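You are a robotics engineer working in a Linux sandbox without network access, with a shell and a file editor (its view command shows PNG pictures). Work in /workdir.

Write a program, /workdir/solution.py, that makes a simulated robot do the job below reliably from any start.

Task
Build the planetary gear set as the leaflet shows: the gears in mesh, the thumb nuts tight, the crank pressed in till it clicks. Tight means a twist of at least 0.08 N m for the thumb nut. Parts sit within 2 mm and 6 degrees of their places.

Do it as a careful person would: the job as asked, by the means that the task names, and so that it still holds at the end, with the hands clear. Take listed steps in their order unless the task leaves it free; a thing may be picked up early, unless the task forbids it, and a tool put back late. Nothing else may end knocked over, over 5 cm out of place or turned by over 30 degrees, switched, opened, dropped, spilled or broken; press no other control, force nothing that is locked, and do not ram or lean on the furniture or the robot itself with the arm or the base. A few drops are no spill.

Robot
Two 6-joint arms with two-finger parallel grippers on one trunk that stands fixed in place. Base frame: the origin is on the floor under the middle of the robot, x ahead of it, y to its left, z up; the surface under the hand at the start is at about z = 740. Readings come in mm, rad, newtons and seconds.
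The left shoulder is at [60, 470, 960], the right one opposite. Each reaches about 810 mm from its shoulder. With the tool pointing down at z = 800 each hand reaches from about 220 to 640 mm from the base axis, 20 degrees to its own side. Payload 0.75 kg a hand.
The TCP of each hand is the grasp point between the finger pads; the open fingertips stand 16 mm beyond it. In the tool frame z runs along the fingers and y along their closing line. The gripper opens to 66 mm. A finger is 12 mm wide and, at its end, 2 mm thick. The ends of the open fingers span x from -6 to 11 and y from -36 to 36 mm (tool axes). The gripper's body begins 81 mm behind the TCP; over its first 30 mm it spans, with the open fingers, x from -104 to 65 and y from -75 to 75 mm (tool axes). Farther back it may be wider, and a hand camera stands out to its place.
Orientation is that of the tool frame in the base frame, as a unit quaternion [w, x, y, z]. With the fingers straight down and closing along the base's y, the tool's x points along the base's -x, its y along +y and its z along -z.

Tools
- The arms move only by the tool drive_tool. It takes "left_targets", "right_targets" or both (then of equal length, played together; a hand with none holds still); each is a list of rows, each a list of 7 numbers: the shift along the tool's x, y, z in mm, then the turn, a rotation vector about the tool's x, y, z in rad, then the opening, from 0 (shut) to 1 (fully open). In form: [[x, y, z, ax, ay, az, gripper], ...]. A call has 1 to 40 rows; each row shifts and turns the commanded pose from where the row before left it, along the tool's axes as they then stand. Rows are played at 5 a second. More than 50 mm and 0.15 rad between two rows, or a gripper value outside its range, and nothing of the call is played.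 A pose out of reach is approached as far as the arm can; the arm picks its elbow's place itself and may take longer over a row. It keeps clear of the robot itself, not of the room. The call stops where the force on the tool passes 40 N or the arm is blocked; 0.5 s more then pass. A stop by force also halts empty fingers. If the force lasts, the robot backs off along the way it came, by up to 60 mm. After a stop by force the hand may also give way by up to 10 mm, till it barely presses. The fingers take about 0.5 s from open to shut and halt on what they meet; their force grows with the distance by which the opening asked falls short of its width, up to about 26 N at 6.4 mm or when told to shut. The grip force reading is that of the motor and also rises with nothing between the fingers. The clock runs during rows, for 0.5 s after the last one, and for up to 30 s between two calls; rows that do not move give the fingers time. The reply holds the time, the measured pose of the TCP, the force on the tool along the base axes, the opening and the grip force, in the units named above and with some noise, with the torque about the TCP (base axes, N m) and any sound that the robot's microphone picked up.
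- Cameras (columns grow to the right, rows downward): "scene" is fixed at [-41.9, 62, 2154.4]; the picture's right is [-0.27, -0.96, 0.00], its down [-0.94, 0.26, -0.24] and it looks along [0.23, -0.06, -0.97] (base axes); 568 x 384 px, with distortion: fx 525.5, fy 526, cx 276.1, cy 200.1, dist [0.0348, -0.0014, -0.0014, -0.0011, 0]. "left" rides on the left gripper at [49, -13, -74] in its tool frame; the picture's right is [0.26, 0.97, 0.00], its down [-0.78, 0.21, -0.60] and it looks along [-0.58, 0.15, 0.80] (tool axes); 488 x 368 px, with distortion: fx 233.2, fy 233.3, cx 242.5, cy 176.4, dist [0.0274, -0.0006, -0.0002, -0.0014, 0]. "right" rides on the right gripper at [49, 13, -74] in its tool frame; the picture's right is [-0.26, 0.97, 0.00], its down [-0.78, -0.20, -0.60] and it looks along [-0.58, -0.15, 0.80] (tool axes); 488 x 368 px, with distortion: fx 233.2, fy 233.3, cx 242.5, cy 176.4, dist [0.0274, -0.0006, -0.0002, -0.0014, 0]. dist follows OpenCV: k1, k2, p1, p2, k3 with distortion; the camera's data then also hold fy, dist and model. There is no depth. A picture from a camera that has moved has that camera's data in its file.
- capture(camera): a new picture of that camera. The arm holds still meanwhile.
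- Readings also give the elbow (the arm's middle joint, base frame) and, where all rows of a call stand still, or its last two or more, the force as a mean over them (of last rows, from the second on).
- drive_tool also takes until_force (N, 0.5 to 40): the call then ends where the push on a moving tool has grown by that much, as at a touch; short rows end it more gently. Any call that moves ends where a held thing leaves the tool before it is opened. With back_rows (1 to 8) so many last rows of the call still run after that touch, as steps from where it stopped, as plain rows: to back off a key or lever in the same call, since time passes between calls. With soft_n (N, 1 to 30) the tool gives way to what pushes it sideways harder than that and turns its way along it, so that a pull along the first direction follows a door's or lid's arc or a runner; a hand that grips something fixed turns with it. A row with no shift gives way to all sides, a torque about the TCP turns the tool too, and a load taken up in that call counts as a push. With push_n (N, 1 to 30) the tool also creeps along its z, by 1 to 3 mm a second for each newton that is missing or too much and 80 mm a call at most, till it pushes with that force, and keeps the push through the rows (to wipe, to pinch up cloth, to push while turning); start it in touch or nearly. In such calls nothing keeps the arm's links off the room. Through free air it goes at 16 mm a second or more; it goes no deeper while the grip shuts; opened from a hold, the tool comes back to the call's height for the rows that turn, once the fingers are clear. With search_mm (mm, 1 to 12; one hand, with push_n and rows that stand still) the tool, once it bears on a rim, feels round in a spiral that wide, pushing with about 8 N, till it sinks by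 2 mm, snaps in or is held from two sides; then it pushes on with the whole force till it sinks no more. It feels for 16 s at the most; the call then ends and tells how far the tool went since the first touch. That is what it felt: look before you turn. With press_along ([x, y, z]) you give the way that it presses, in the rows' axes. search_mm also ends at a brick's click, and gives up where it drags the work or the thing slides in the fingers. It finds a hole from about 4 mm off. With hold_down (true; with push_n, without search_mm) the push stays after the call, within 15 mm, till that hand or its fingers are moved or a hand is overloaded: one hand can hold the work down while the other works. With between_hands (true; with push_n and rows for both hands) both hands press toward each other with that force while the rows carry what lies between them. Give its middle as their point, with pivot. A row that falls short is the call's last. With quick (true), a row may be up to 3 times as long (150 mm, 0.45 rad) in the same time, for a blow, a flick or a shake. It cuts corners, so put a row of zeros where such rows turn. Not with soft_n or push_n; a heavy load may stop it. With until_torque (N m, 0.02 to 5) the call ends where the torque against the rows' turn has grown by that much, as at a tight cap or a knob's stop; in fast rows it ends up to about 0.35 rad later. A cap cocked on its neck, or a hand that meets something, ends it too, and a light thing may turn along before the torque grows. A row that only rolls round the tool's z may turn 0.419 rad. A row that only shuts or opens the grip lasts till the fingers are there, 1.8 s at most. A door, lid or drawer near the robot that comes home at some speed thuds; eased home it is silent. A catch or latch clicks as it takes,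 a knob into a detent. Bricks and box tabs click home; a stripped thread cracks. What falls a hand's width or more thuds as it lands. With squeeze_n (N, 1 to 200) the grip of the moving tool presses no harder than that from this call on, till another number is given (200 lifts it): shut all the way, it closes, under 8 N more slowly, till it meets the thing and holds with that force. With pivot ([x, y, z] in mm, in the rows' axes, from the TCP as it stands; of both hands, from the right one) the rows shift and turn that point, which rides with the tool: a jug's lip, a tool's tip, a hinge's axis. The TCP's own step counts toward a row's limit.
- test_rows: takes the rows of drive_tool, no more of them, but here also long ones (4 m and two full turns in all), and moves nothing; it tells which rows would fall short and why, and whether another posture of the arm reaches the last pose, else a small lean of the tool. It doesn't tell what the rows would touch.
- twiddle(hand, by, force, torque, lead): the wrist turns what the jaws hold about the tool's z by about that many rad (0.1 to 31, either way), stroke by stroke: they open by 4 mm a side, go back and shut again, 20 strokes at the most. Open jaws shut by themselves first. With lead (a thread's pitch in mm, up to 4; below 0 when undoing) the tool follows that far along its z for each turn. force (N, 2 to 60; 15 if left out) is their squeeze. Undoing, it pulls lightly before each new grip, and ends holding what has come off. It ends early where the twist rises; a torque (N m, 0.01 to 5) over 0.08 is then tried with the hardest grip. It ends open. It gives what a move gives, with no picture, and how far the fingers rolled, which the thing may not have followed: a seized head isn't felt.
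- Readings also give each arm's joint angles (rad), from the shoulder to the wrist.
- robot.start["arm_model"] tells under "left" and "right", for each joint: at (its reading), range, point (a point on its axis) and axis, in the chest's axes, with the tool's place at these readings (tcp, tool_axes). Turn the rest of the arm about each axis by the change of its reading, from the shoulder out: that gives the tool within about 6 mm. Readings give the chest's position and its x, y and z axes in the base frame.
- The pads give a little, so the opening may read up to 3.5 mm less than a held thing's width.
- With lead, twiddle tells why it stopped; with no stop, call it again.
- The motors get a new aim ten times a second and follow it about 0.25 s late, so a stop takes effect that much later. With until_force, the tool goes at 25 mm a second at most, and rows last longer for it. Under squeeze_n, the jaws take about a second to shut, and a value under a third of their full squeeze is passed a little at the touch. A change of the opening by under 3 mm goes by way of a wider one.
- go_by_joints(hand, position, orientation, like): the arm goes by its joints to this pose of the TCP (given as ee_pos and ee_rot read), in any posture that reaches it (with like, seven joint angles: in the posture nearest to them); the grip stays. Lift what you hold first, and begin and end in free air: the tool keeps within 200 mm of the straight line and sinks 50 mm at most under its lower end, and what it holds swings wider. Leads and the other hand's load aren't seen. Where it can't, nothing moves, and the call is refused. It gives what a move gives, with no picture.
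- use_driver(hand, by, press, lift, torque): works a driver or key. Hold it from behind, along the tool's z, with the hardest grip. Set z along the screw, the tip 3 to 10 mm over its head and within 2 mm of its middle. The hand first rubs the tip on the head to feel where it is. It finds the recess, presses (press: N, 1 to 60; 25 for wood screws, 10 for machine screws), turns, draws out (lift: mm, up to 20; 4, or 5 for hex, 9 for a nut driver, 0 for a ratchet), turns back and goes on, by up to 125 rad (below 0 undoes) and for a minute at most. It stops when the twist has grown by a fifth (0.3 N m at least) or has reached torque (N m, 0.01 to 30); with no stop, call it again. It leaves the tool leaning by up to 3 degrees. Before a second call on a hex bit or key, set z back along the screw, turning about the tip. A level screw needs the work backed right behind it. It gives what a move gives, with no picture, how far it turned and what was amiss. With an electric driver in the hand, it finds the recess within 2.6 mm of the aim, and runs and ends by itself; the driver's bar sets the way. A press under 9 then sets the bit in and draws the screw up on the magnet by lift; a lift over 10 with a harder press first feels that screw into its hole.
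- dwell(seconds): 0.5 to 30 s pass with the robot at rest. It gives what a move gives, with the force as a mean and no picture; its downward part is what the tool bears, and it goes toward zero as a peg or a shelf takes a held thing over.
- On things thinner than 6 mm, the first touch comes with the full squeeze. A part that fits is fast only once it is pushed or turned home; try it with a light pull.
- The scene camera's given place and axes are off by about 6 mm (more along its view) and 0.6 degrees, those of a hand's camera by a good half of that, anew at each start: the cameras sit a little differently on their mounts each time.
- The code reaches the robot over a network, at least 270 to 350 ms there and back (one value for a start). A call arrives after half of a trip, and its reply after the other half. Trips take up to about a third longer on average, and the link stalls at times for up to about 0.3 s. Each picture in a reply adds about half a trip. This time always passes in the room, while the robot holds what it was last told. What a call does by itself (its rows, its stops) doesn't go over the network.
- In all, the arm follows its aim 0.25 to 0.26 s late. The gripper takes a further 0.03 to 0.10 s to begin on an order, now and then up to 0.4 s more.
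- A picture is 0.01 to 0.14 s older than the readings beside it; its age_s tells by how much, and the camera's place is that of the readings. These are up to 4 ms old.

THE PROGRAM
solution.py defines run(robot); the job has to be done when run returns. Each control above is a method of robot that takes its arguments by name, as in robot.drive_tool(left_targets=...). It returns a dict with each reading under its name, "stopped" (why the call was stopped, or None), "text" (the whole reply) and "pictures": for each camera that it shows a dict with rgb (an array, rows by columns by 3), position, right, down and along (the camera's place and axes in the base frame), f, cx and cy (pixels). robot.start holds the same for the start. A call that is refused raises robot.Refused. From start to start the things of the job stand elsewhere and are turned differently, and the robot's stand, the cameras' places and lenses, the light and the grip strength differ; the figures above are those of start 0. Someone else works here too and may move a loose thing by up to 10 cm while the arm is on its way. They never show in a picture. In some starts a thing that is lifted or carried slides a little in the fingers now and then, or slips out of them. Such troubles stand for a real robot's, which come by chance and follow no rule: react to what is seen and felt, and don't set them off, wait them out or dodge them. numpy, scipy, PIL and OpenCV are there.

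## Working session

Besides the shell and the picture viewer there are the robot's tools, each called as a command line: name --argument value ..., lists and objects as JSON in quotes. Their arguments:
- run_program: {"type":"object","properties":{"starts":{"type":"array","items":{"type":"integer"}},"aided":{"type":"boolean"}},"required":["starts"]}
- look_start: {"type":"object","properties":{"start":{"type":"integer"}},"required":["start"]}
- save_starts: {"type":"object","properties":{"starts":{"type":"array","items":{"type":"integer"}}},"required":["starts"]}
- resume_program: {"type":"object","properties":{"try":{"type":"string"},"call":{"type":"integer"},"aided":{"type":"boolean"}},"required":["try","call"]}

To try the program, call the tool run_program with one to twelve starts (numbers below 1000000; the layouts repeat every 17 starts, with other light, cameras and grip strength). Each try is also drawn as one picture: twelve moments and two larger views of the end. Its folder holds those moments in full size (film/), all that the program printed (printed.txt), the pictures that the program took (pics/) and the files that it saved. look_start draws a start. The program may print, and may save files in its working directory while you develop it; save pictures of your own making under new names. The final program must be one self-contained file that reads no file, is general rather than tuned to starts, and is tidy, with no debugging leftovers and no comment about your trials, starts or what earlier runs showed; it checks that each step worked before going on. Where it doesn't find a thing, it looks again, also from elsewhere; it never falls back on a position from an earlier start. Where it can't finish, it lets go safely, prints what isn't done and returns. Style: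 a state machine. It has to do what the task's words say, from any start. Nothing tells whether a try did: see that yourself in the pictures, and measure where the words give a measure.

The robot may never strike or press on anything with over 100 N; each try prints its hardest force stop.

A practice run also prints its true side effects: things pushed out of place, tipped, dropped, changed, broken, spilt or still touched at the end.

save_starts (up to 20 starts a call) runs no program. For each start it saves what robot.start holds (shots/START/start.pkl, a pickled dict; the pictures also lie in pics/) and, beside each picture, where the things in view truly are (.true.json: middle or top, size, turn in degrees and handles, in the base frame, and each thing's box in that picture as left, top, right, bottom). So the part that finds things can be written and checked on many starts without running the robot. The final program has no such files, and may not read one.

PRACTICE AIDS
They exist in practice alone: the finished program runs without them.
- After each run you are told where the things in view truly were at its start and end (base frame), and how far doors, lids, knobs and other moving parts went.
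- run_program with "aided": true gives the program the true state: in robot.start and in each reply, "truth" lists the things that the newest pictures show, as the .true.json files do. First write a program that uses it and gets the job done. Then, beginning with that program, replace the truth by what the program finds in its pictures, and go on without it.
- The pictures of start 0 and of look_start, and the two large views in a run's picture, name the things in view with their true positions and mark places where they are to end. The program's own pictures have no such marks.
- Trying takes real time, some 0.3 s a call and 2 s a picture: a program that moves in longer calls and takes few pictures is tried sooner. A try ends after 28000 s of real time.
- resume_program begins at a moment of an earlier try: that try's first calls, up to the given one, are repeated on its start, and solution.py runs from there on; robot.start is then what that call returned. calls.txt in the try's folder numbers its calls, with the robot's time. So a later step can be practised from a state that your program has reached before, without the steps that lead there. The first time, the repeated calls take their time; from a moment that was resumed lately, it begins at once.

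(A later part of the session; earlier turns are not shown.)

```bash
cd /workdir && cat src/90_job.py
```

```text
# ---------------------------------------------------------------- the job

SURVEY = [(245, 290), (245, 155), (245, 20), (335, 65), (425, 65), (470, 200), (440, 335), (290, 335), (335, 425)]
ROUND_THE_BASE = [(230, 0, 0, 0), (180, 80, 0, 0), (180, 0, 20, 20), (170, 0, 35, 0), (180, 0, 20, -20), (180, -80, 0, 0)]
AWKWARD = 6.5  # cost of a plan from which a way in two legs is looked for
PATIENCE = 9  # times that a state may be entered for one step
LEAD = 1.25 / (2 * np.pi)  # mm per rad
STROKE = 2.75  # rad, either way
SNUG, FIRM, TIGHT = 175.0, 235.0, 330.0  # N mm at the hand's joint, of which friction takes up to 110


class Job:
    """The state machine. Each state returns the next one, or None at the end."""

    def __init__(self, robot):
        self.robot, self.bench = robot, Bench()
        self.hands = [Hand(robot, side, self.bench) for side in SHOULDER]
        self.hands[0].other, self.hands[1].other = self.hands[::-1]
        self.hand = self.hands[0]
        self.calibration = Calibration([hand.eye for hand in self.hands])
        self.todo = list(STEPS)
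        self.tries = Counter()
        self.views = []
        self.tabletop = self.base_goal = None
        self.part = self.plan = self.resting_places = self.target = None
        self.felt_home, self.nut_height = False, 0.0

    def run(self):
        state = self.survey
        while state:
            state = self.enter(state)

    def enter(self, state):
        self.tries[state] += 1
        if self.tries[state] > PATIENCE:
            return self.give_up if self.todo else None
        try:
            return state()
        except (Interrupted, self.robot.Refused) as reason:
            print(f"Stopped in {state.__name__}: {str(reason)[:70]}")
            return self.carry if self.hand.load else self.approach if state == self.grasp else state

    @property
    def step(self):
        return self.todo[0]

    def go_on(self):
        return self.choose if self.base_goal is None else self.make_room

    # ---- getting to know the bench

    def look_over(self, round_number):
        """Pictures of the whole table, from other places in each round."""
        yaw, ahead = 0.9 * math.sin(2 * round_number), 50 * (round_number % 3)
        tools = [(hand, hand.arm.within_reach(Pose([x + ahead, hand.sign * y, 905], tool_axes(hand.sign * yaw))))
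                 for hand in self.hands for x, y in SURVEY]
        return [hand.look(tool) for hand, tool in tools if hand.clearance(tool, FULL_GAP) > 10]

    def survey(self):
        for hand in self.hands:
            hand.arm.synchronise()
        self.views = self.look_over(self.tries[self.survey] - 1)
        self.bench.base = find_base(self.views)
        return self.calibrate if self.bench.base else self.survey

    def calibrate(self):
        bench, calibration = self.bench, self.calibration
        stand, seen = calibration.new_stand(bench.base.pose), Counter()
        for hand, viewpoint in product(self.hands[::-1], ROUND_THE_BASE):
            self.views.append(hand.look(hand.viewpoint(bench.base.middle, *viewpoint)))
            seen[hand] += calibration.add_base(self.views[-1], stand)
            bench.put_base(calibration.stand(stand))
        if min(seen.values()) < 3:
            return self.survey
        views = renewed(self.views)
        bench.leaflet = find_leaflet(views)
        find_parts(views, bench, [ROLLER, PLANET, SPIDER, SUN])
        for part in bench.loose:
            calibration.add_landmark(part, [view for view in views if norm(view.camera.p - part.middle) < 400
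                                            and visible_share(view, part, bench.bodies(part)) > 0.85])
        calibration.solve()
        bench.put_base(calibration.stand(stand))
        return self.take_stock

    def take_stock(self):
        bench, views = self.bench, renewed(self.views)
        bench.loose = []
        bench.tray = find_tray(views, bench)
        find_parts(views, bench)
        self.tabletop = find_tabletop(views, bench)
        self.base_goal = bench.base.pose.p
        return self.search_table if any(map(bench.missing, KINDS)) else self.make_room

    def search_table(self):
        bench = self.bench
        views = self.look_over(self.tries[self.search_table])
        if bench.missing(BEARING):
            bench.tray = find_tray(views, bench) or bench.tray
        for unusual in False, True:
            find_parts(views, bench, unusual=unusual)
        return self.go_on()

    def look_around(self):
        """Looks for the present part, which is not where it was thought to be."""
        hand, views = self.hand, []
        for yaw in 0, 60, -60:
            views.append(hand.look(hand.viewpoint(self.bench.under(self.part.middle, None), 300, yaw)))
            for unusual in (False, True)[:len(views)]:
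                find_parts(views, self.bench, unusual=unusual)
            if not self.bench.missing(self.part.kind):
                return self.go_on()
        return self.search_table

    # ---- bringing the base within reach of both arms

    def lane(self, goal, points):
        """How far points lie from what the base sweeps on its way to a goal."""
        way, points = (goal - self.bench.base.pose.p)[:2], (points - self.bench.base.pose.p)[..., :2]
        return norm(points - np.clip(points @ way / (way @ way + 1e-9), 0, 1)[..., None] * way) - BASE.radius

    def in_the_way(self, goal):
        return [part for part in self.bench.loose if self.lane(goal, part.pose(part.shape.skin[::5])).min() < 10]

    def reaches(self, spot):
        return sorted(norm((spot - hand.arm.shoulder.p)[:2]) for hand in self.hands)

    def awkwardness(self, spot):
        near, far = self.reaches(spot)
        return max(0, near - 545) + max(0, far - 615) / 15 + max(0, far - 640) / 5

    def make_room(self):
        bench, here = self.bench, self.bench.base.pose.p
        near, far = self.reaches(here)
        spots = []
        if near > 552 and self.tries[self.slide_base] < 3 or far > 640 and not self.tries[self.slide_base]:
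            fixed = np.vstack([body.pose(body.shape.skin) for body in (TRUNK, bench.tray, bench.leaflet) if body])
            margin = min(15, self.lane(here, fixed).min() - 1)
            spots = [spot + TABLE * UP for spot in GRID[::2, ::2][self.tabletop[::2, ::2] > BASE.radius + 10]
                     if self.awkwardness(spot) < 25 and norm(spot[:2] - here[:2]) < 280 and self.lane(spot, fixed).min() > margin]
        self.base_goal = min(spots, key=lambda s: self.awkwardness(s) + norm(s - here) / 60 + len(self.in_the_way(s)), default=None)
        if self.base_goal is None:
            self.tries.clear()
            return self.choose
        for self.part in self.in_the_way(self.base_goal):
            return self.plan_clearing
        return self.slide_base

    def slide_base(self):
        bench = self.bench
        way = unit(self.base_goal - bench.base.pose.p)
        post = max(bench.base.pose(np.vstack([STUDS + 55 * UP, PINS + 26 * UP])),
                   key=lambda p: unit((p - bench.base.pose.p)[:2]) @ way[:2])
        end = post + self.base_goal - bench.base.pose.p
        tools = [Pose(post, tool_axes(yaw, lean * DEG)) @ Pose(-PAD) for yaw in TURNS for lean in range(0, 50, 10)]
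        options = [(hand.arm.strain(tool) + hand.arm.strain(tool.moved(end - post)) + lean_of(tool), hand, tool)
                   for hand in self.hands for tool in tools]
        for cost, hand, tool in sorted(options, key=lambda option: option[0]):
            if cost < np.inf and bench.clearance(tool, 24) > 3:
                self.drag(hand, tool, end - post)
                break
        stand = self.calibration.new_stand(bench.base.pose)
        for hand, viewpoint in product([hand, hand.other], [(200, 0, 10, 0), (170, 0, 25, 0)]):
            self.calibration.add_base(hand.look(hand.viewpoint(bench.base.middle, *viewpoint)), stand)
            bench.put_base(self.calibration.stand(stand))
        return self.make_room

    def drag(self, hand, tool, shift):
        """Takes the base by one of its posts and slides it over the table."""
        arm, way = hand.arm, unit(shift)
        hand.travel(tool.moved(30 * UP), 24)
        arm.move(tool, 50)
        try:
            arm.grip(0)
            bend = arm.bend(3.5 * way)
            for _ in range(40):
                left = (tool(PAD) + shift - arm.pose(PAD)) @ way
                if left < 3 or arm.gap < 3:
                    break
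                wanted = arm.inverse(tool.moved(shift - max(0, left - 14) * way))
                arm.play([(q + bend, np.sign(wanted - arm.q), 0) for q in np.linspace(arm.q, wanted, 3)[1:]])
                bend += 0.5 * (wanted - arm.q)
        finally:
            self.bench.put_base(self.bench.base.pose.moved((arm.pose(PAD) - tool(PAD)) * [1, 1, 0]))
            arm.grip(24)

    # ---- planning what to take where

    def seats(self, height):
        """The poses that the present step's part may have over its place."""
        step, base = self.step, self.bench.base.pose
        yaws = np.arange(0, 360, 5) * DEG if step.kind is RING else TURNS
        if step.kind is SPIDER:
            yaws = TURNS[::8]
        elif step.kind in (PLANET, SUN):
            ring = next(heading(base.R.T @ part.pose.R[:, 0]) for part in self.bench.fitted if part.kind is RING)
            site = heading(step.site)
            meshing = site + (48 * (ring - site) + np.pi) / 18 if step.kind is PLANET else -4 * ring
            yaws = meshing + np.arange(0, 6.28, step.kind.period)
        return spun(base @ Pose(step.site + height * UP), yaws)

    def free_spots(self, near):
        """Bare places on the table for the present part, the nearest first."""
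        size = self.part.shape.size
        spots = GRID[self.tabletop > size + 15] + TABLE * UP
        if self.base_goal is not None:
            spots = spots[self.lane(self.base_goal, spots) > size + 25]
        things = np.vstack([body.pose(body.shape.skin) for body in self.bench.bodies(self.part)])
        room = cKDTree(things[:, :2]).query(spots[:, :2])[0] - size
        for body in self.bench.bodies(self.part):
            room[body.distance(spots + 2 * UP) < 0] = 0
        cost = norm((spots - near)[:, :2]) + 3 * np.maximum(45 - room, 0) + 1e6 * (room < 15)
        while cost.min(initial=1e6) < 1e6:
            spot = spots[cost.argmin()]
            cost[norm(spots - spot) < 45] = 1e6
            yield spot

    def planner(self, part):
        return Planner(self.hands, self.bench, part)

    def adopt(self, plan, resting_places=None):
        self.plan, self.hand, self.part.pose, self.resting_places = plan, plan.hand, plan.source, resting_places
        return self.approach

    def choose(self):
        if not self.todo:
            return self.finish
        bench, kind, seats = self.bench, self.step.kind, self.seats(self.step.depth)
        parts = [part for part in bench.loose if part.kind is kind]
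        parts = [part for part in parts if norm((part.middle - bench.base.middle)[:2]) < BASE.radius] or parts
        pegs = [Part(kind, bench.tray.pose @ Pose(peg)) for peg in TRAY_PEGS if bench.tray and kind is BEARING]
        for self.part in filter(None, map(bench.lying_on, parts + pegs)):
            return self.plan_clearing
        if not parts or bench.missing(kind) and self.tries[self.examine]:
            return self.search_table if self.tries[self.search_table] < 3 else self.give_up
        plans = [(self.planner(part).transfer(part.pose, seats, upright=kind is NUT), part) for part in parts]
        self.plan, self.part = min(plans, key=lambda option: option[0].cost if option[0] else np.inf)
        if self.plan and (self.plan.cost < AWKWARD or self.tries[self.plan_relay]):
            return self.adopt(self.plan)
        return self.plan_relay

    def plan_clearing(self):
        """Finds another place on the table for a part that is in the way."""
        part = self.part
        planner = self.planner(part)
        for rest, spot in product([part.kind.rest_like(part.pose), *part.kind.rests[:2]], self.free_spots(part.middle)):
            places = part.kind.places(spot, rest)
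            plan = planner.transfer(part.pose, places)
            if plan:
                return self.adopt(plan, places)
        return self.clear_neighbour

    def stopover(self, spots, rests, goals, limit):
        """A plan within a limit of cost, and its places on the table, from which the part can go on to one of the goals."""
        part, kind, planner = self.part, self.part.kind, self.planner(self.part)
        groups = (kind.places(spot, rest) for spot in spots for rest in rests)
        for places in islice((places for places in groups if planner.transfer(part.pose, places, limit)), 8):
            if goals and places[0].R[2, 2] > 0.99 and kind.period < 1:
                places *= bool(planner.transfer(places[0], goals, limit, kind is NUT))
            elif goals:
                onward = {place: planner.transfer(place, goals, limit, kind is NUT) for place in places}
                places = sorted(filter(onward.get, places), key=lambda place: onward[place].cost)[:6]
            plan = places and planner.transfer(part.pose, places, limit)
            if plan:
                return plan, places

    def plan_relay(self):
        """Finds a way to the seat by a place on the table, if that is easier than the direct one."""
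        kind, seats, direct = self.step.kind, self.seats(self.step.depth), self.plan
        hand = min(self.hands, key=lambda h: norm(h.arm.shoulder.p - seats[0].p))
        limits = AWKWARD, direct.cost - 1 if direct else np.inf
        for limit, self.part in product(limits, [part for part in self.bench.loose if part.kind is kind]):
            spots = list(self.free_spots(np.array([320, 90 * hand.sign, 0])))[:None if limit == np.inf else 24]
            own = kind.rest_like(self.part.pose)
            inverted = own[2, 2] < -0.5
            rests = [rest for rest in kind.rests[:2] if rest is own or inverted or kind is not SUN]
            ways = [(rests, seats)]
            if inverted and self.tries[self.plan_relay] < 3:
                ways.append(([own], [place for spot in spots[:3] for place in kind.places(spot, kind.rests[1])]))
            if limit == np.inf:
                ways.append((rests + [own], None))
            for way in filter(None, (self.stopover(spots, rests, goals, limit) for rests, goals in ways)):
                return self.adopt(*way)
        return self.choose if direct else self.clear_neighbour

    def clear_neighbour(self):
        """Makes room round a part that the fingers cannot get at, or looks at it anew."""
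        bench, skin = self.bench, self.part.pose(self.part.shape.skin)
        for self.part in [part for part in bench.loose if part is not self.part and part.distance(skin).min() < 25]:
            return self.plan_clearing
        bench.loose.remove(self.part)
        return self.look_around
< truncated lines 294-318 >
...tool.moved(25 * UP - 18 * tool.R[:, 2])), plan.opening)
            score, seen = locate(view, self.bench, part.kind, spun(part.pose, turns), 10, part)
            if score < 0.5:
                self.bench.loose.remove(part)
                return self.look_around
            shift, part.pose = norm(seen.middle - part.middle), seen.pose
            if shift < 5:
                break
        return self.grasp

    def holds(self):
        return abs(self.hand.arm.gap + 1.3 - self.plan.width) < 2

    def grasp(self):
        part, hand, arm = self.part, self.hand, self.hand.arm
        tool = part.pose @ self.plan.grasp
        tool = tool.moved(max(0, TABLE + 1.3 - tool(fingers(arm.gap))[:, 2].min()) * UP)
        arm.follow(arm.line(arm.pose, tool.moved(25 * UP), 60) + arm.line(tool.moved(25 * UP), tool, 60), gentle=True)
        arm.settle(tool, PAD, 0.55)
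        if norm(arm.pose(PAD) - tool(PAD)) > 3.5:
            return self.approach
        hand.hold = arm.pose.inv() @ part.pose
        hand.hold.p[1] -= hand.hold(self.plan.grasp(PAD))[1]
        arm.grip(0)
        self.bench.loose.remove(part)
        if not self.holds():
            arm.grip(self.plan.opening)
            return self.look_around
        hand.load, arm.clicked = part, False
        return self.carry

    def carry(self):
        hand, part = self.hand, self.part
        if hand.arm.gap < 3:
            hand.load, part.pose = None, hand.arm.pose @ hand.hold
            return self.look_around
        self.target = self.best_target(self.resting_places or self.seats(self.step.depth))
        if not self.target:
            return self.set_aside
        rise = next((rise for rise in range(100, 10, -3) if self.bench.room(self.target.moved(rise * UP)(part.shape.skin)) < 8), 12)
        hand.travel(hand.arm.within_reach(self.target.moved((rise + 5) * UP) @ hand.hold.inv()))
        return self.carry if hand.arm.gap < 3 else self.set_down if self.resting_places else self.sight

    def see_load(self, view):
        """Finds how the part sits in the fingers."""
        hand, kind = self.hand, self.part.kind
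        expected, pinch = view.tool @ hand.hold, hand.hold.inv()(PAD)
        prior = firmness((1, 0.25, 3), (2, 5, 4), np.c_[unit(np.cross(view.tool.R[:, 1], UP)), view.tool.R[:, 1], UP])
        fits = [Fit(view, Body(kind.shape, expected.moved(slip * UP)), prior, (), (4, 3, 2, 1.5), expected, pinch)
                for slip in (0, -2, -4, 2)]
        if max(fit.quality for fit in fits) < 0.5:
            tipped = [expected.turned(rot(a * DEG * view.tool.R[:, 1]), view.tool(PAD)).moved(slip * UP)
                      for a in (-30, -20, -10, 10, 20, 30) for slip in (0, -3)]
            fits += [Fit(view, Body(kind.shape, pose), prior, (), (6, 4, 3, 2, 1.5), pivot=pinch) for pose in tipped]
        best = max(fits, key=lambda fit: fit.quality - 0.005 * norm(fit.pose.p - expected.p))
        if best.quality > 0.45:
            hand.hold = view.tool.inv() @ best.pose

    def see_base(self, view, load=()):
        """Finds the base and the ring gear's turn on it; tells whether that worked."""
        bench, shape = self.bench, Assembly(self.bench)

        def match(pose):
            return Fit(view, Body(shape, pose), firmness((3, 3, 0.5), (0.15, 0.15, 3)), [*bench.loose, *load], (6, 4, 3, 2, 1.5),
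                       anchor=Pose([*pose.p[:2], TABLE], rot_z(heading(pose.R[:, 0]))))

        best = match(bench.base.pose)
        if best.quality < 0.55:
            guesses = search(view, shape, spun(bench.base.pose, np.arange(-24, 25, 4) * DEG), 110, load)
            best = max([best, *map(match, guesses)], key=lambda fit: fit.support)
        if best.quality < 0.42:
            return False
        bench.put_base(best.pose)
        for ring in bench.fitted:
            if ring.kind is RING and self.step.kind in (RING, ROLLER, PLANET, SUN):
                fits = [Fit(view, Body(ring.shape, pose), firmness((1, 1, 0.5), (0.2, 0.2, 3)), [*bench.bodies(ring), *load], (3, 2, 1.5))
                        for pose in spun(ring.pose, np.arange(-2, 2) * RING.period / 4)]
                ring.pose = max(fits, key=lambda fit: fit.support).pose
        return True

    def look_for_base(self):
        hand = self.hand
        for yaw in 0, 70, -70:
            view = hand.look(hand.viewpoint(self.bench.base.middle, 290, yaw), 0 if hand.load else FULL_GAP)
            if self.see_base(view, [Body(hand.load.shape, view.tool @ hand.hold)] if hand.load else ()):
                return self.carry if hand.load else self.inspect
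        return self.give_up

    def set_down(self):
        hand, arm = self.hand, self.hand.arm
        self.see_load(hand.look())
        if not self.best_target([self.target]):
            return self.carry
        tool = self.target @ hand.hold.inv()
        arm.move(tool.moved(3 * UP), 50)
        arm.move(arm.pose.moved((tool.p[2] - 1 - arm.pose.p[2]) * UP), 15, learn=False)
        self.part.pose = self.target.moved((arm.pose.p - tool.p) * [1, 1, 0])
        arm.grip(self.plan.width + 5)
        hand.load = None
        self.bench.loose.append(self.part)
        return self.go_on()

    # ---- putting a part in

    def tool_at(self, height):
        return self.target.moved((self.bench.base.pose(self.step.site)[2] + height - self.target.p[2]) * UP) @ self.hand.hold.inv()

    def height(self):
        return self.bench.base.pose.inv()(self.hand.arm.pose(self.hand.hold.p))[2]

    def sight(self):
        """Looks at the held part and its place in one picture."""
        hand = self.hand
        view = hand.look()
        self.see_load(view)
        held = view.tool @ hand.hold
        if not self.see_base(view, [Body(self.part.shape, held)]) and not self.tries[self.look_for_base]:
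            return self.look_for_base
        self.target = min(self.seats(self.step.depth), key=lambda seat: norm(difference(seat, held)[3:]))
        if self.step.kind is NUT:
            self.target = self.target @ Pose(R=rot_z(STROKE + hand.arm.inverse(self.target @ hand.hold.inv())[5]))
        elif self.step.kind not in (PLANET, SUN, SPIDER):
            self.target = self.target @ Pose(R=rot_z(heading(self.target.R.T @ held.R[:, 0])))
        if not self.best_target([self.target]):
            return self.carry if self.tries[self.sight] % 3 else self.set_aside
        return self.insert

    def lower(self, offset):
        """Lowers the part in short steps, rocking it where it catches, till it is down or stuck."""
        arm, step, point = self.hand.arm, self.step, self.hand.hold.p
        twist = 0.25 * step.kind.period if step.kind in (PLANET, SUN) else 1.2 * DEG
        catches, smooth = 0, step.kind in (BEARING, SLEEVE)
        while self.height() > step.depth + 1.0 and catches < 2:
            before = self.height()
            guided = smooth and before < step.entry - 4
            height = step.depth - 1 if guided else max(before - 5, step.depth - 1.5)
            miss = (self.tool_at(height)(point) + offset - arm.pose(point)) * [1, 1, 0]
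            arm.move(arm.pose.moved((height - before) * UP + miss * (norm(miss) > 0.9)), 35 if guided else 15, learn=False)
            if self.height() > max(height + 2.2, step.depth + 1.5):
                arm.rock(self.tool_at(self.height()).moved(offset), point, 1.1 + 0.8 * catches, twist * (1 + catches))
                smooth = False
            catches = catches + 1 if self.height() > before - 1.5 else 0

    def insert(self):
        step, hand, arm = self.step, self.hand, self.hand.arm
        for offset in np.zeros(3), *polar(1.2, np.array([0, 3, 1, 4, 2, 5]) * 60 * DEG):
            over, mouth = (self.tool_at(z).moved(offset) for z in (max(self.height() - 3, step.entry + 5), step.entry + 2))
            arm.follow(arm.line(arm.pose, over, 40) + arm.line(over, mouth, 60), gentle=True)
            arm.settle(mouth, hand.hold.p)
            self.lower(offset)
            self.felt_home = self.height() < step.depth + 2
            if self.felt_home or self.height() < step.entry - 3:
                return self.start_nut if step.kind is NUT else self.release
        return self.carry if self.tries[self.insert] % 2 else self.set_aside

    def hand_over(self):
        """From here on the part counts as belonging to the assembly."""
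        self.hand.load, self.part.pose = None, self.target.moved((self.step.seat - self.step.depth) * UP)
        self.bench.fitted.append(self.part)

    def release(self):
        self.hand.arm.grip(self.plan.width + 4)
        self.hand_over()
        return self.press if self.step.kind is CRANK else self.inspect

    def start_nut(self):
        self.hand_over()
        self.nut_height = self.step.depth
        return self.screw

    def screw(self):
        """Runs the nut down stroke by stroke till it is tight. Bearing down keeps the base from turning along."""
        arm, tight = self.hand.arm, False
        for _ in range(12):
            if arm.opening > 0:
                arm.roll(-STROKE)
                if not arm.aim_known:
                    arm.synchronise()
                if not self.see_base(self.hand.look()):
                    break
                arm.settle(self.tool_on_nut(), PAD * UP, 0.9)
            arm.grip(0, weight=1.6)
            if not self.holds():
                break
            tight = self.stroke()
            if tight or not self.holds():
                break
            arm.grip(self.plan.width + 8)
        arm.grip(self.plan.width + 8)
        self.felt_home = tight
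        return self.inspect

    def tool_on_nut(self):
        middle = self.bench.base.pose(self.step.site + (max(self.nut_height, self.step.seat) + 7.5) * UP)
        tool = Pose(middle, DOWN) @ Pose(-PAD * UP)
        return tool @ Pose(R=rot_z(-STROKE - self.hand.arm.inverse(tool)[5]))

    def stroke(self):
        """Turns the nut as far as the hand goes, in small steps when it is nearly down; tells whether it is tight."""
        arm = self.hand.arm
        start = arm.q[5]
        free = min(STROKE, start + (self.nut_height - self.step.seat - 0.25) / LEAD)
        try:
            if free > start:
                with suppress(Interrupted):
                    arm.roll(free, until_torque=0.15)
            twists = [0.0, arm.efforts[5]]
            while self.holds() and arm.q[5] < STROKE + (0.25 if twists[-1] > SNUG else -0.2):
                arm.roll(arm.q[5] + (0.06 if twists[-1] > SNUG else 0.22))
                twists.append(arm.efforts[5])
                if twists[-2] > SNUG and twists[-1] > TIGHT or min(twists[-8:]) > FIRM:
                    return True
            return False
        finally:
            self.nut_height -= LEAD * (arm.q[5] - start)

    def return_to_nut(self):
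        tool = self.tool_on_nut()
        self.hand.travel(tool.moved(25 * UP), self.plan.width + 12)
        self.hand.arm.move(tool, 50)
        return self.screw

    def press(self):
        """Presses on the crank's hub with the shut fingers till it clicks."""
        top = self.part.pose(42 * UP)
        self.hand = hand = min(self.hands, key=lambda h: norm(h.arm.shoulder.p - top))
        arm = hand.arm
        tool = Pose(top, tool_axes(heading(top - arm.shoulder.p))) @ Pose(-FINGERTIP)
        hand.travel(tool.moved(40 * UP), 0)
        arm.move(tool.moved(13 * UP))
        arm.settle(tool.moved(13 * UP), FINGERTIP, 0.8)
        arm.move(tool, 20, learn=False)
        for force in range(4, 32, 4):
            arm.play([(arm.q + arm.bend(-force * UP), STILL, 0)])
            self.felt_home = arm.clicked or hand.other.arm.clicked
            if self.felt_home and force > 15:
                break
        arm.grip(0)
        return self.inspect

    # ---- checking

    def match_on_site(self, view, rise, spread):
        """The likeness of the present part about `rise` above its seat, and its pose there."""
        part, kind = self.part, self.part.kind
        turns = np.arange(-2, 3) * 8 * DEG if kind is CRANK else [0]
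        others = self.bench.bodies(part)
        fits = [Fit(view, Body(kind.guide, pose), firmness((0.8, 0.8, spread), (1, 1, 5)), others, (4, 3, 2, 1.5))
                for pose in spun(part.pose.moved(rise * UP), turns)]
        best = max(fits, key=lambda fit: fit.quality)
        return likeness(view, kind, best, others), best.pose

    def inspect(self):
        hand = self.hand
        above = hand.arm.pose.moved(max(30, TABLE + 110 - hand.arm.pose.p[2]) * UP)
        view = hand.look(hand.arm.within_reach(above), hand.arm.opening)
        if not self.see_base(view) and not self.tries[self.look_for_base]:
            return self.look_for_base
        score, pose = self.match_on_site(view, 0, 0.7)
        if score < 0.55 or not self.felt_home or self.step.kind is NUT and self.nut_height > self.step.seat + 1:
            return self.examine
        rides_on_rail = self.step.kind is RING and norm(pose.R[:2, 2]) > 0.8 * DEG
        return self.start_over(pose) if rides_on_rail and self.tries[self.inspect] < 3 else self.tick_off

    def examine(self):
        """Looks from the side how high the part sits, and sees to it if it is not home."""
        step, part, bench = self.step, self.part, self.bench
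        score, pose = 0, None
        for rank, hand in product((0, 2), (self.hand, self.hand.other)):
            for tool in hand.vantages(part)[rank:rank + 1] if score < 0.55 else ():
                view = hand.look(tool)
                self.see_base(view)
                matches = [self.match_on_site(view, rise, 2) for rise in np.arange(0, step.entry - step.seat + 3, 3)]
                score, pose = max([(score, pose), *matches], key=lambda match: match[0])
        if score < 0.4:
            bench.fitted.remove(part)
            return self.look_around
        rise = pose.p[2] - part.pose.p[2]
        if rise < 2 and (self.felt_home or step.kind not in (NUT, CRANK)):
            return self.tick_off
        if step.kind is NUT:
            self.nut_height = step.seat + rise
            return self.return_to_nut
        if step.kind is CRANK and rise < 8:
            return self.press
        return self.start_over(pose)

    def start_over(self, pose):
        """Counts the present part as loose again, where it is seen."""
        self.bench.fitted.remove(self.part)
        self.bench.loose.append(Part(self.part.kind, pose))
        return self.choose

    def tick_off(self):
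        self.todo.pop(0)
        self.tries.clear()
        return self.choose

    def give_up(self):
        for name, count in Counter(step.kind.name for step in self.todo).items():
            print(f"Not fitted: {count} x {name}")
        if self.todo:
            self.todo, self.base_goal = [], None
            self.tries.clear()
        return self.set_aside if self.hand.load else self.finish

    def finish(self):
        for hand in sorted(self.hands, key=lambda h: h.parked):
            hand.park()


def run(robot):
    Job(robot).run()
```

```bash
cd /workdir && sed -n 255,325p src/90_job.py; cat src/80_plan.py
```

```text
        """A plan within a limit of cost, and its places on the table, from which the part can go on to one of the goals."""
        part, kind, planner = self.part, self.part.kind, self.planner(self.part)
        groups = (kind.places(spot, rest) for spot in spots for rest in rests)
        for places in islice((places for places in groups if planner.transfer(part.pose, places, limit)), 8):
            if goals and places[0].R[2, 2] > 0.99 and kind.period < 1:
                places *= bool(planner.transfer(places[0], goals, limit, kind is NUT))
            elif goals:
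                onward = {place: planner.transfer(place, goals, limit, kind is NUT) for place in places}
                places = sorted(filter(onward.get, places), key=lambda place: onward[place].cost)[:6]
            plan = places and planner.transfer(part.pose, places, limit)
            if plan:
                return plan, places

    def plan_relay(self):
        """Finds a way to the seat by a place on the table, if that is easier than the direct one."""
        kind, seats, direct = self.step.kind, self.seats(self.step.depth), self.plan
        hand = min(self.hands, key=lambda h: norm(h.arm.shoulder.p - seats[0].p))
        limits = AWKWARD, direct.cost - 1 if direct else np.inf
        for limit, self.part in product(limits, [part for part in self.bench.loose if part.kind is kind]):
            spots = list(self.free_spots(np.array([320, 90 * hand.sign, 0])))[:None if limit == np.inf else 24]
            own = kind.rest_like(self.part.pose)
            inverted = own[2, 2] < -0.5
            rests = [rest for rest in kind.rests[:2] if rest is own or inverted or kind is not SUN]
            ways = [(rests, seats)]
            if inverted and self.tries[self.plan_relay] < 3:
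                ways.append(([own], [place for spot in spots[:3] for place in kind.places(spot, kind.rests[1])]))
            if limit == np.inf:
                ways.append((rests + [own], None))
            for way in filter(None, (self.stopover(spots, rests, goals, limit) for rests, goals in ways)):
                return self.adopt(*way)
        return self.choose if direct else self.clear_neighbour

    def clear_neighbour(self):
        """Makes room round a part that the fingers cannot get at, or looks at it anew."""
        bench, skin = self.bench, self.part.pose(self.part.shape.skin)
        for self.part in [part for part in bench.loose if part is not self.part and part.distance(skin).min() < 25]:
            return self.plan_clearing
        bench.loose.remove(self.part)
        return self.look_around

    def set_aside(self):
        """Finds a place on the table for the part in the hand."""
        hand, kind = self.hand, self.part.kind
        spots = list(self.free_spots(hand.arm.pose.p))
        for rest, spot in product([*kind.rests[:2], hand.arm.pose.R @ hand.hold.R], spots):
            self.resting_places = kind.places(spot, rest)
            if self.best_target(self.resting_places):
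                return self.carry
        return self.give_up

    def best_target(self, targets):
        """The one of some poses to which the part, as it is held, is best taken; None if there is none."""
        hand = self.hand
        _, k = self.planner(self.part).best(hand, [target @ hand.hold.inv() for target in targets], self.plan.width, -1.2)
        return None if k is None else targets[k]

    # ---- fetching a part

    def approach(self):
        part, plan, hand = self.part, self.plan, self.hand
        turns = np.arange(-2, 2) * part.kind.period / 4 if 0 < part.kind.period < 1 else [0]
        for _ in range(3):
            tool = part.pose @ plan.grasp
            view = hand.look(hand.arm.within_reach(tool.moved(25 * UP - 18 * tool.R[:, 2])), plan.opening)
            score, seen = locate(view, self.bench, part.kind, spun(part.pose, turns), 10, part)
            if score < 0.5:
                self.bench.loose.remove(part)
                return self.look_around
            shift, part.pose = norm(seen.middle - part.middle), seen.pose
            if shift < 5:
                break


# ---------------------------------------------------------------- choosing grips

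Plan = namedtuple("Plan", "cost hand source grasp width opening")


def spun(pose, angles):
    return [pose @ Pose(R=rot_z(a)) for a in angles]


def lean_of(tool):
    return math.acos(min(1.0, max(-1.0, -tool.R[2, 2])))


@lru_cache(None)
def grasps_of(kind, upright):
    """For each grip and side of the hand, the tool poses in the part's frame in which only the pads touch it."""
    found = []
    for grip, side, lean in product(kind.grips, (1, -1), [0] if upright else range(-180, 180, 5)):
        grasp = Pose(grip.point, grip.axes @ tool_axes(side * np.pi / 2, lean * DEG)) @ Pose(-PAD * [not upright, 1, 1])
        if kind.shape.distance(grasp(fingers(grip.width + 3))).min() > 0.5:
            found.append((grip, side, grasp))
    return found


class Planner:
    """Chooses hand, grip and tool poses for taking one part somewhere."""

    def __init__(self, hands, bench, part):
        self.hands, self.bench, self.part, self.kind = hands, bench, part, part.kind
        self.pick = lru_cache(None)(self.pick)

    def best(self, hand, tools, gap, least=0.4):
        """The cost and the number of the best of some tool poses, each to be reached from above."""
        arm, best = hand.arm, (np.inf, None)
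        for strain, k in sorted((arm.strain(tool) + 8 * tool.R[2, 1] ** 2, k) for k, tool in enumerate(tools)):
            if strain >= best[0] - 0.3:
                break
            above = tools[k].moved(40 * UP)
            room = self.bench.clearance(tools[k], gap, self.part)
            if room > least and arm.strain(above) < np.inf and self.bench.clearance(above.moved(30 * UP), gap, self.part) > least:
                best = min(best, (strain + max(0, 3 / (room - least + 0.4) - 0.6), k), key=lambda option: option[0])
        return best

    def grasps(self, source, target, upright):
        """The grasps that suit both ends of the way."""
        frames = self.frames(source)[:2]
        for grip, side, grasp in grasps_of(self.kind, upright):
            if side < 0 and grip.point[0] == 0 and self.kind is not CRANK and abs(target.R[2, 2]) > 0.99:
                continue
            ends = target @ grasp, min((frame @ grasp for frame in frames), key=lean_of)
            if all(lean_of(tool) < 58 * DEG and abs(tool.R[2, 1]) < 0.5 for tool in ends):
                yield grip.cost + sum(2 * lean_of(tool) ** 2 for tool in ends), grasp, grip.width

    def frames(self, pose):
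        """The turns of a part about its axis that offer the fingers the same grips."""
        if self.kind.period > 1:
            return spun(pose, np.arange(0, 6.28, self.kind.period))
        if abs(pose.R[2, 2]) > 0.95:
            return spun(pose, TURNS)
        level = math.atan2(-pose.R[2, 0], pose.R[2, 1])
        return spun(pose, [level + tilt * DEG + flip for tilt in (0, -12, 12, -24, 24) for flip in (0, np.pi)])

    def pick(self, hand, source, grasp, width):
        """The cost of picking the part up with a grasp, and the frame and the opening for it."""
        frames = self.frames(source)
        for spare in 12, 6:
            opening = min(FULL_GAP, width + spare)
            cost, k = self.best(hand, [frame @ grasp for frame in frames], opening)
            if cost < 2:
                break
        return cost, frames[k or 0], opening

    def transfer(self, source, targets, limit=np.inf, upright=False):
        """The best plan for taking the part from one pose to any of the targets, or None."""
        best = Plan(limit, None, None, None, 0, 0)
        for cost, grasp, width in sorted(self.grasps(source, targets[0], upright), key=lambda option: option[0]):
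            for hand in self.hands if cost < best.cost - 0.2 else ():
                pick, frame, opening = self.pick(hand, source, grasp, width)
                if cost + pick < best.cost:
                    total = cost + pick + self.best(hand, [target @ grasp for target in targets], width + 3)[0]
                    if total < best.cost:
                        best = Plan(total, hand, frame, grasp, width, opening)
        return best if best.hand else None
```

```bash
cd /workdir && cat src/00_head.py src/10_geom.py src/20_arm.py
```

```text
import math
from collections import Counter, namedtuple
from contextlib import suppress
from copy import copy
from functools import cached_property, lru_cache
from itertools import combinations, islice, product

import cv2
import numpy as np
from scipy.optimize import least_squares
from scipy.spatial import ConvexHull, cKDTree
from scipy.spatial.transform import Rotation

UPPER, FORE, HAND = np.hypot(300.0, 59.55), 300.0, 199.75
CROOK = np.arctan2(59.55, 300.0)
SHOULDER = {"left": np.array([60.0, 470.0, 960.0]), "right": np.array([60.0, -470.0, 960.0])}
UP = np.array([0.0, 0.0, 1.0])
DOWN = np.diag([-1.0, 1.0, -1.0])
DEG = np.pi / 180
TURNS = np.arange(0, 360, 15) * DEG
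TABLE = 740.0


# ---------------------------------------------------------------- geometry

def rot(vector):
    return cv2.Rodrigues(np.asarray(vector, float))[0]


def rot_log(R):
    return Rotation.from_matrix(R).as_rotvec()


def rot_x(a):
    c, s = math.cos(a), math.sin(a)
    return np.array([[1, 0, 0], [0, c, -s], [0, s, c]])


def rot_y(a):
    c, s = math.cos(a), math.sin(a)
    return np.array([[c, 0, s], [0, 1, 0], [-s, 0, c]])


def rot_z(a):
    c, s = math.cos(a), math.sin(a)
    return np.array([[c, -s, 0], [s, c, 0], [0, 0, 1]])


def wrap(a, period=2 * np.pi):
    return (a + period / 2) % period - period / 2


def norm(v):
    return np.linalg.norm(v, axis=-1)


def unit(v):
    v = np.asarray(v, float)
    return v / (norm(v)[..., None] + 1e-12)


def heading(v):
    return math.atan2(v[1], v[0])


def polar(r, a, z=0.0):
    return np.stack(np.broadcast_arrays(r * np.cos(a), r * np.sin(a), z), -1)


def tool_axes(yaw, lean=0.0):
    """Fingers down and closing level, their tips leaning by `lean` toward `yaw`."""
    return rot_z(yaw) @ DOWN @ rot_y(-lean)


class Pose:
    def __init__(self, p=(0, 0, 0), R=None):
        self.p = np.array(p, float)
        self.R = np.eye(3) if R is None else R

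    def __matmul__(self, other):
        return Pose(self.p + self.R @ other.p, self.R @ other.R)

    def __call__(self, points):
        return np.asarray(points, float) @ self.R.T + self.p

    def inv(self):
        return Pose(-self.R.T @ self.p, self.R.T)

    def moved(self, shift):
        return Pose(self.p + shift, self.R)

    def turned(self, R, about):
        return Pose(about + R @ (self.p - about), R @ self.R)

    def toward(self, other, share):
        return Pose(self.p + share * (other.p - self.p), self.R @ rot(share * rot_log(self.R.T @ other.R)))


def forward(q):
    """Tool pose, from the shoulder, for the angles of waist, shoulder, elbow, forearm, wrist and hand."""
    pitch = q[1] + q[2] - np.pi / 2
    out = UPPER * math.sin(q[1] + CROOK) + FORE * math.cos(pitch)
    rise = UPPER * math.cos(q[1] + CROOK) - FORE * math.sin(pitch)
    R = rot_z(q[0]) @ rot_y(pitch) @ rot_x(q[3]) @ rot_y(q[4]) @ rot_x(q[5]) @ rot_y(np.pi / 2)
    return Pose(HAND * R[:, 2] + [out * math.cos(q[0]), out * math.sin(q[0]), rise], R)


def inverse(pose):
    """Joint angles (elbow up, wrist bent down) that come nearest to a tool pose from the shoulder."""
    d = pose.p - HAND * pose.R[:, 2]
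    span = min(max(math.sqrt(d @ d), 10.0), UPPER + FORE - 1e-6)
    waist = heading(d)
    slope = math.atan2(d[2], math.hypot(d[0], d[1]))
    shoulder = np.pi / 2 - slope - math.acos((UPPER ** 2 + span ** 2 - FORE ** 2) / (2 * UPPER * span)) - CROOK
    pitch = math.acos((FORE ** 2 + span ** 2 - UPPER ** 2) / (2 * FORE * span)) - slope
    W = rot_y(-pitch) @ rot_z(-waist) @ pose.R @ rot_y(-np.pi / 2)
    return np.array([waist, shoulder, pitch + np.pi / 2 - shoulder, math.atan2(W[1, 0], -W[2, 0]),
                     math.acos(min(1.0, max(-1.0, W[0, 0]))), math.atan2(W[0, 1], W[0, 2])])


# ---------------------------------------------------------------- arm

SIGNS = {"left": np.array([-1, 1, 1, -1, 1, -1]), "right": np.ones(6)}
STIFFNESS = np.array([43, 265, 227, 78, 37, 10.4]) * 1000  # N mm per rad
LOWEST = np.array([-2.0, -1.7, 0.2, -1.5, 0.35, -2.85])
HIGHEST = np.array([2.0, 1.2, 3.0, 1.5, 2.1, 2.85])
FULL_GAP = 66.0
REACH = 592.0
STILL, SINKING = np.zeros(6), np.eye(6)[1]


class Interrupted(Exception):
    """A move ended before its last row."""


def from_quaternion(q):
    return Rotation.from_quat([q[1], q[2], q[3], q[0]]).as_matrix()


def to_quaternion(R):
    return np.roll(Rotation.from_matrix(R).as_quat(), 1).tolist()


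def difference(a, b):
    """Shift and turn that lead from pose b to pose a."""
    return np.r_[a.p - b.p, rot_log(a.R @ b.R.T)]


def jacobian(q):
    here = forward(q)
    return np.array([difference(forward(q + step), here) for step in np.eye(6) * 1e-5]).T * 1e5


class Arm:
    """One arm, driven in true poses: it allows for joint offsets, sag and friction."""

    def __init__(self, robot, side):
        self.robot, self.side = robot, side
        self.nominal = self.shoulder = Pose(SHOULDER[side])
        self.offsets = np.zeros(6)
        self.trim = np.zeros((2, 6))
        self.way = STILL
        self.opening = FULL_GAP
        self.clicked = False
        self.take(robot.start)
        self.guess_aim()

    def take(self, reply):
        side = self.side
        q = np.array(reply[side + "_joint angles"])[[0, 1, 3, 4, 5, 6]] * SIGNS[side]
        told = Pose(reply[side + "_ee_pos"] - SHOULDER[side], from_quaternion(reply[side + "_ee_rot"]))
        weight = 0.0007 / np.array([0.07, 0.07, 0.07, 0.001, 0.001, 0.001])
        J = jacobian(q) * weight[:, None]
        self.reading = q + np.linalg.solve(J.T @ J + np.eye(6), J.T @ (difference(told, forward(q)) * weight))
        self.gap = reply[side + "_finger_gap"]
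        self.clicked |= "snap" in reply.get("text", "")
        self.reply = reply

    @property
    def q(self):
        return self.reading + self.offsets

    @property
    def pose(self):
        return self.forward(self.q)

    def forward(self, q):
        return self.shoulder @ forward(q)

    def inverse(self, pose):
        return inverse(self.shoulder.inv() @ pose)

    def wrist(self, pose):
        return pose.p - HAND * pose.R[:, 2] - self.shoulder.p

    def strain(self, pose):
        """How awkward a tool pose is; infinite where it cannot be taken."""
        span = norm(self.wrist(pose))
        if span > REACH:
            return np.inf
        q = self.inverse(pose)
        if (q < LOWEST).any() or (q > HIGHEST).any():
            return np.inf
        return max(0, span - 570) / 20 + 0.15 * q[5] ** 2 + 0.5 * q[3] ** 2 + 2 * max(0, 0.7 - q[4])

    def within_reach(self, pose):
        """The pose, drawn in and set more upright as far as that is needed to take it."""
        for _ in range(12):
            wrist = self.wrist(pose)
            spare = math.sqrt((REACH - 0.1) ** 2 - min(wrist[2], 500) ** 2) - norm(wrist[:2])
            nearer = pose.moved(polar(min(spare, 0), heading(wrist)))
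            q = self.inverse(nearer)
            if (q == np.clip(q, LOWEST, HIGHEST))[:5].all():
                break
            pose = pose.turned(rot(0.15 * np.cross(UP, pose.R[:, 2])), pose.p)
        return self.forward(np.clip(q, LOWEST, HIGHEST))

    def lead(self, q, way):
        """How far the aim has to be ahead of joints that move the given way (0: at rest)."""
        out = UPPER * math.sin(q[1] + CROOK) + FORE * math.sin(q[1] + q[2])
        sag = np.array([0, 0.0465 * out, 6.5, 0, 0, 0]) / 1000
        friction = np.array([4.5, 0.0285 * out, 9.3, 3.6, 2.7, 3.3]) / 1000
        return way * friction - sag + (1 + way) / 2 * self.trim[0] + (1 - way) / 2 * self.trim[1]

    @property
    def efforts(self):
        """The joints' torques, in N mm, beyond what holds up the arm."""
        wrench = np.r_[self.reply[self.side + "_ft_force"], 1000 * np.array(self.reply[self.side + "_ft_torque"])]
        return -jacobian(self.reading).T @ wrench

    def guess_aim(self):
        ahead = self.lead(self.q, STILL) + self.efforts / STIFFNESS * [0.4, 1, 1, 1, 1, 1]
        self.aim, self.aim_known = self.nominal @ forward(self.reading + ahead), False

    def synchronise(self):
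        """Makes the robot's commanded pose known again. The hand must be in free air."""
        aim = self.nominal @ forward(self.reading + self.lead(self.q, STILL))
        self.take(self.robot.go_by_joints(hand=self.side, position=aim.p.tolist(), orientation=to_quaternion(aim.R)))
        self.aim, self.aim_known = aim, True

    def row(self, shift, turn):
        """A row, rounded as the robot rounds it, by which the aim is moved on."""
        shift, turn = np.round(shift, 1), np.round(turn / DEG, 2) * DEG
        self.aim = self.aim @ Pose(shift, rot(turn))
        return [*shift.tolist(), *turn.tolist(), float(np.clip(self.opening / FULL_GAP, 0, 1))]

    def send(self, rows, **options):
        for first in range(0, len(rows), 40):
            self.take(self.robot.drive_tool(**{self.side + "_targets": rows[first:first + 40]}, **options))
            if self.reply["stopped"]:
                self.aim, self.aim_known = self.nominal @ forward(self.reading), False
                raise Interrupted(self.reply["stopped"])
            if "out of reach" in self.reply["text"]:
                self.guess_aim()
                raise Interrupted("out of reach")

    def rows(self, steps):
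        """The rows for steps of (true joint angles, way of each joint, gap)."""
        rows = []
        for q, self.way, self.opening in steps:
            goal = self.nominal @ forward(q - self.offsets + self.lead(q, self.way))
            change = difference(goal, self.aim)
            for left in range(int(max(norm(change[:3]) / 49, norm(change[3:]) / 0.148)) + 1, 0, -1):
                step = self.aim.inv() @ self.aim.toward(goal, 1 / left)
                rows.append(self.row(step.p, rot_log(step.R)))
        return rows

    def play(self, steps):
        self.send(self.rows(steps))

    def roll(self, angle, **options):
        """Turns the hand alone till its joint is aimed at an angle."""
        turn = angle - self.offsets[5] - inverse(self.nominal.inv() @ self.aim)[5]
        count = int(abs(turn) / 0.4) + 1
        self.send([self.row(0 * UP, turn / count * UP) for _ in range(count)], **options)

    def follow(self, path, gap=None, gentle=False, learn=True, keep=0):
        """Goes along joint angles, one set a row, and eases into the last. The gap changes after `keep` rows."""
        gap = self.opening if gap is None else gap
        path = np.array([self.q, *path])
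        last = path[-1] - path[-2]
        if np.abs(last).max() > 0.006:
            path = np.vstack([path[:-1], path[-1] - 0.35 * last, path[-1] - 0.08 * last, path[-1]])
        if gentle and np.abs(path[1] - path[0]).max() > 0.012:
            path = np.vstack([path[0], path[0] + [[0.15], [0.5]] * (path[1] - path[0]), path[1:]])
        steps = []
        for k in range(1, len(path)):
            moving = np.ptp(path[max(0, k - 5):k + 2], axis=0) > 0.0005
            steps.append((path[k], np.sign(path[k] - path[k - 1]) * moving, gap if k > keep else self.opening))
        self.play([(path[0], 0.8 * steps[0][1], steps[0][2])] * gentle + steps)
        if learn and self.aim_known:
            miss = np.clip(path[-1] - self.q, -0.006, 0.006)
            self.trim += 0.15 * miss * [self.way > 0, self.way < 0]

    def line(self, start, goal, speed):
        change = difference(goal, start)
        count = int(max(norm(change[:3]) / (speed / 5), norm(change[3:]) / 0.13)) + 1
        return [self.inverse(start.toward(goal, (k + 1) / count)) for k in range(count)]

    def move(self, goal, speed=100, gap=None, learn=True):
        """Goes to a pose on a straight line, at `speed` mm a second."""
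        self.follow(self.line(self.pose, goal, speed), gap, True, learn)

    def settle(self, goal, point, within=0.4, tries=16):
        """Nudges the arm till a point that rides with the tool is where it would be in the goal pose."""
        wanted = self.inverse(goal)
        for attempt in range(tries):
            miss, off = goal(point) - self.pose(point), wanted - self.q
            if norm(miss[:2]) < within * (1 + attempt / 8) and abs(miss[2]) < 1 + attempt / 10 and np.abs(off).max() < 0.012 + attempt / 1000:
                return
            way = np.sign(off) * (np.abs(off) > 0.008) * [0, 0, 0, 1, 1, 1]
            q = np.where(way, wanted, np.r_[self.q[:3], wanted[3:] - np.clip(off[3:], -0.004, 0.004)])
            miss, outward = goal(point) - self.forward(q)(point), polar(1, q[0])
            change = np.linalg.solve(jacobian(q)[:3, :3], miss)
            change[0] *= abs(miss @ np.cross(UP, outward)) > 0.6 * within
            change[1:] *= abs(miss @ outward) > 0.6 * within or abs(miss[2]) > 0.8
            self.play([(q + np.r_[change, 0, 0, 0], way + np.r_[np.sign(change), 0, 0, 0], self.opening)])

    def rock(self, tool, point, size, twist):
        """Leans lightly on the load at a tool pose, while the wrist swings a point about and turns the load round it."""
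        q = self.inverse(tool)
        swing, lean = np.linalg.inv(jacobian(q)[:2, 3:5]), -3 / jacobian(q)[2, 1]
        path = [q]
        for k in range(1, 14):
            turned = self.inverse(tool.turned(rot_z(twist * math.sin(k * np.pi / 7)), tool(point)))
            path.append(turned + np.r_[0, 0, 0, swing @ polar(size, k)[:2], 0])
        path = np.array([*path, q]) + lean * SINKING
        self.play([(q, np.r_[0, 1, 0, np.sign(step[3:])], self.opening) for q, step in zip(path[1:], np.diff(path, axis=0))])

    def bend(self, force):
        """How far the joints' aim has to be set off for the tool to exert a force."""
        return jacobian(self.q)[:3].T @ force / STIFFNESS

    def grip(self, gap, weight=0.0):
        """Lets the joints go slack and moves the fingers. With a weight over 1 the arm then bears down."""
        self.play([(self.q, STILL, self.opening), (self.q, STILL, gap), (self.q, STILL, gap)])
        if weight:
            self.play([(self.q, weight * SINKING, gap)])
```

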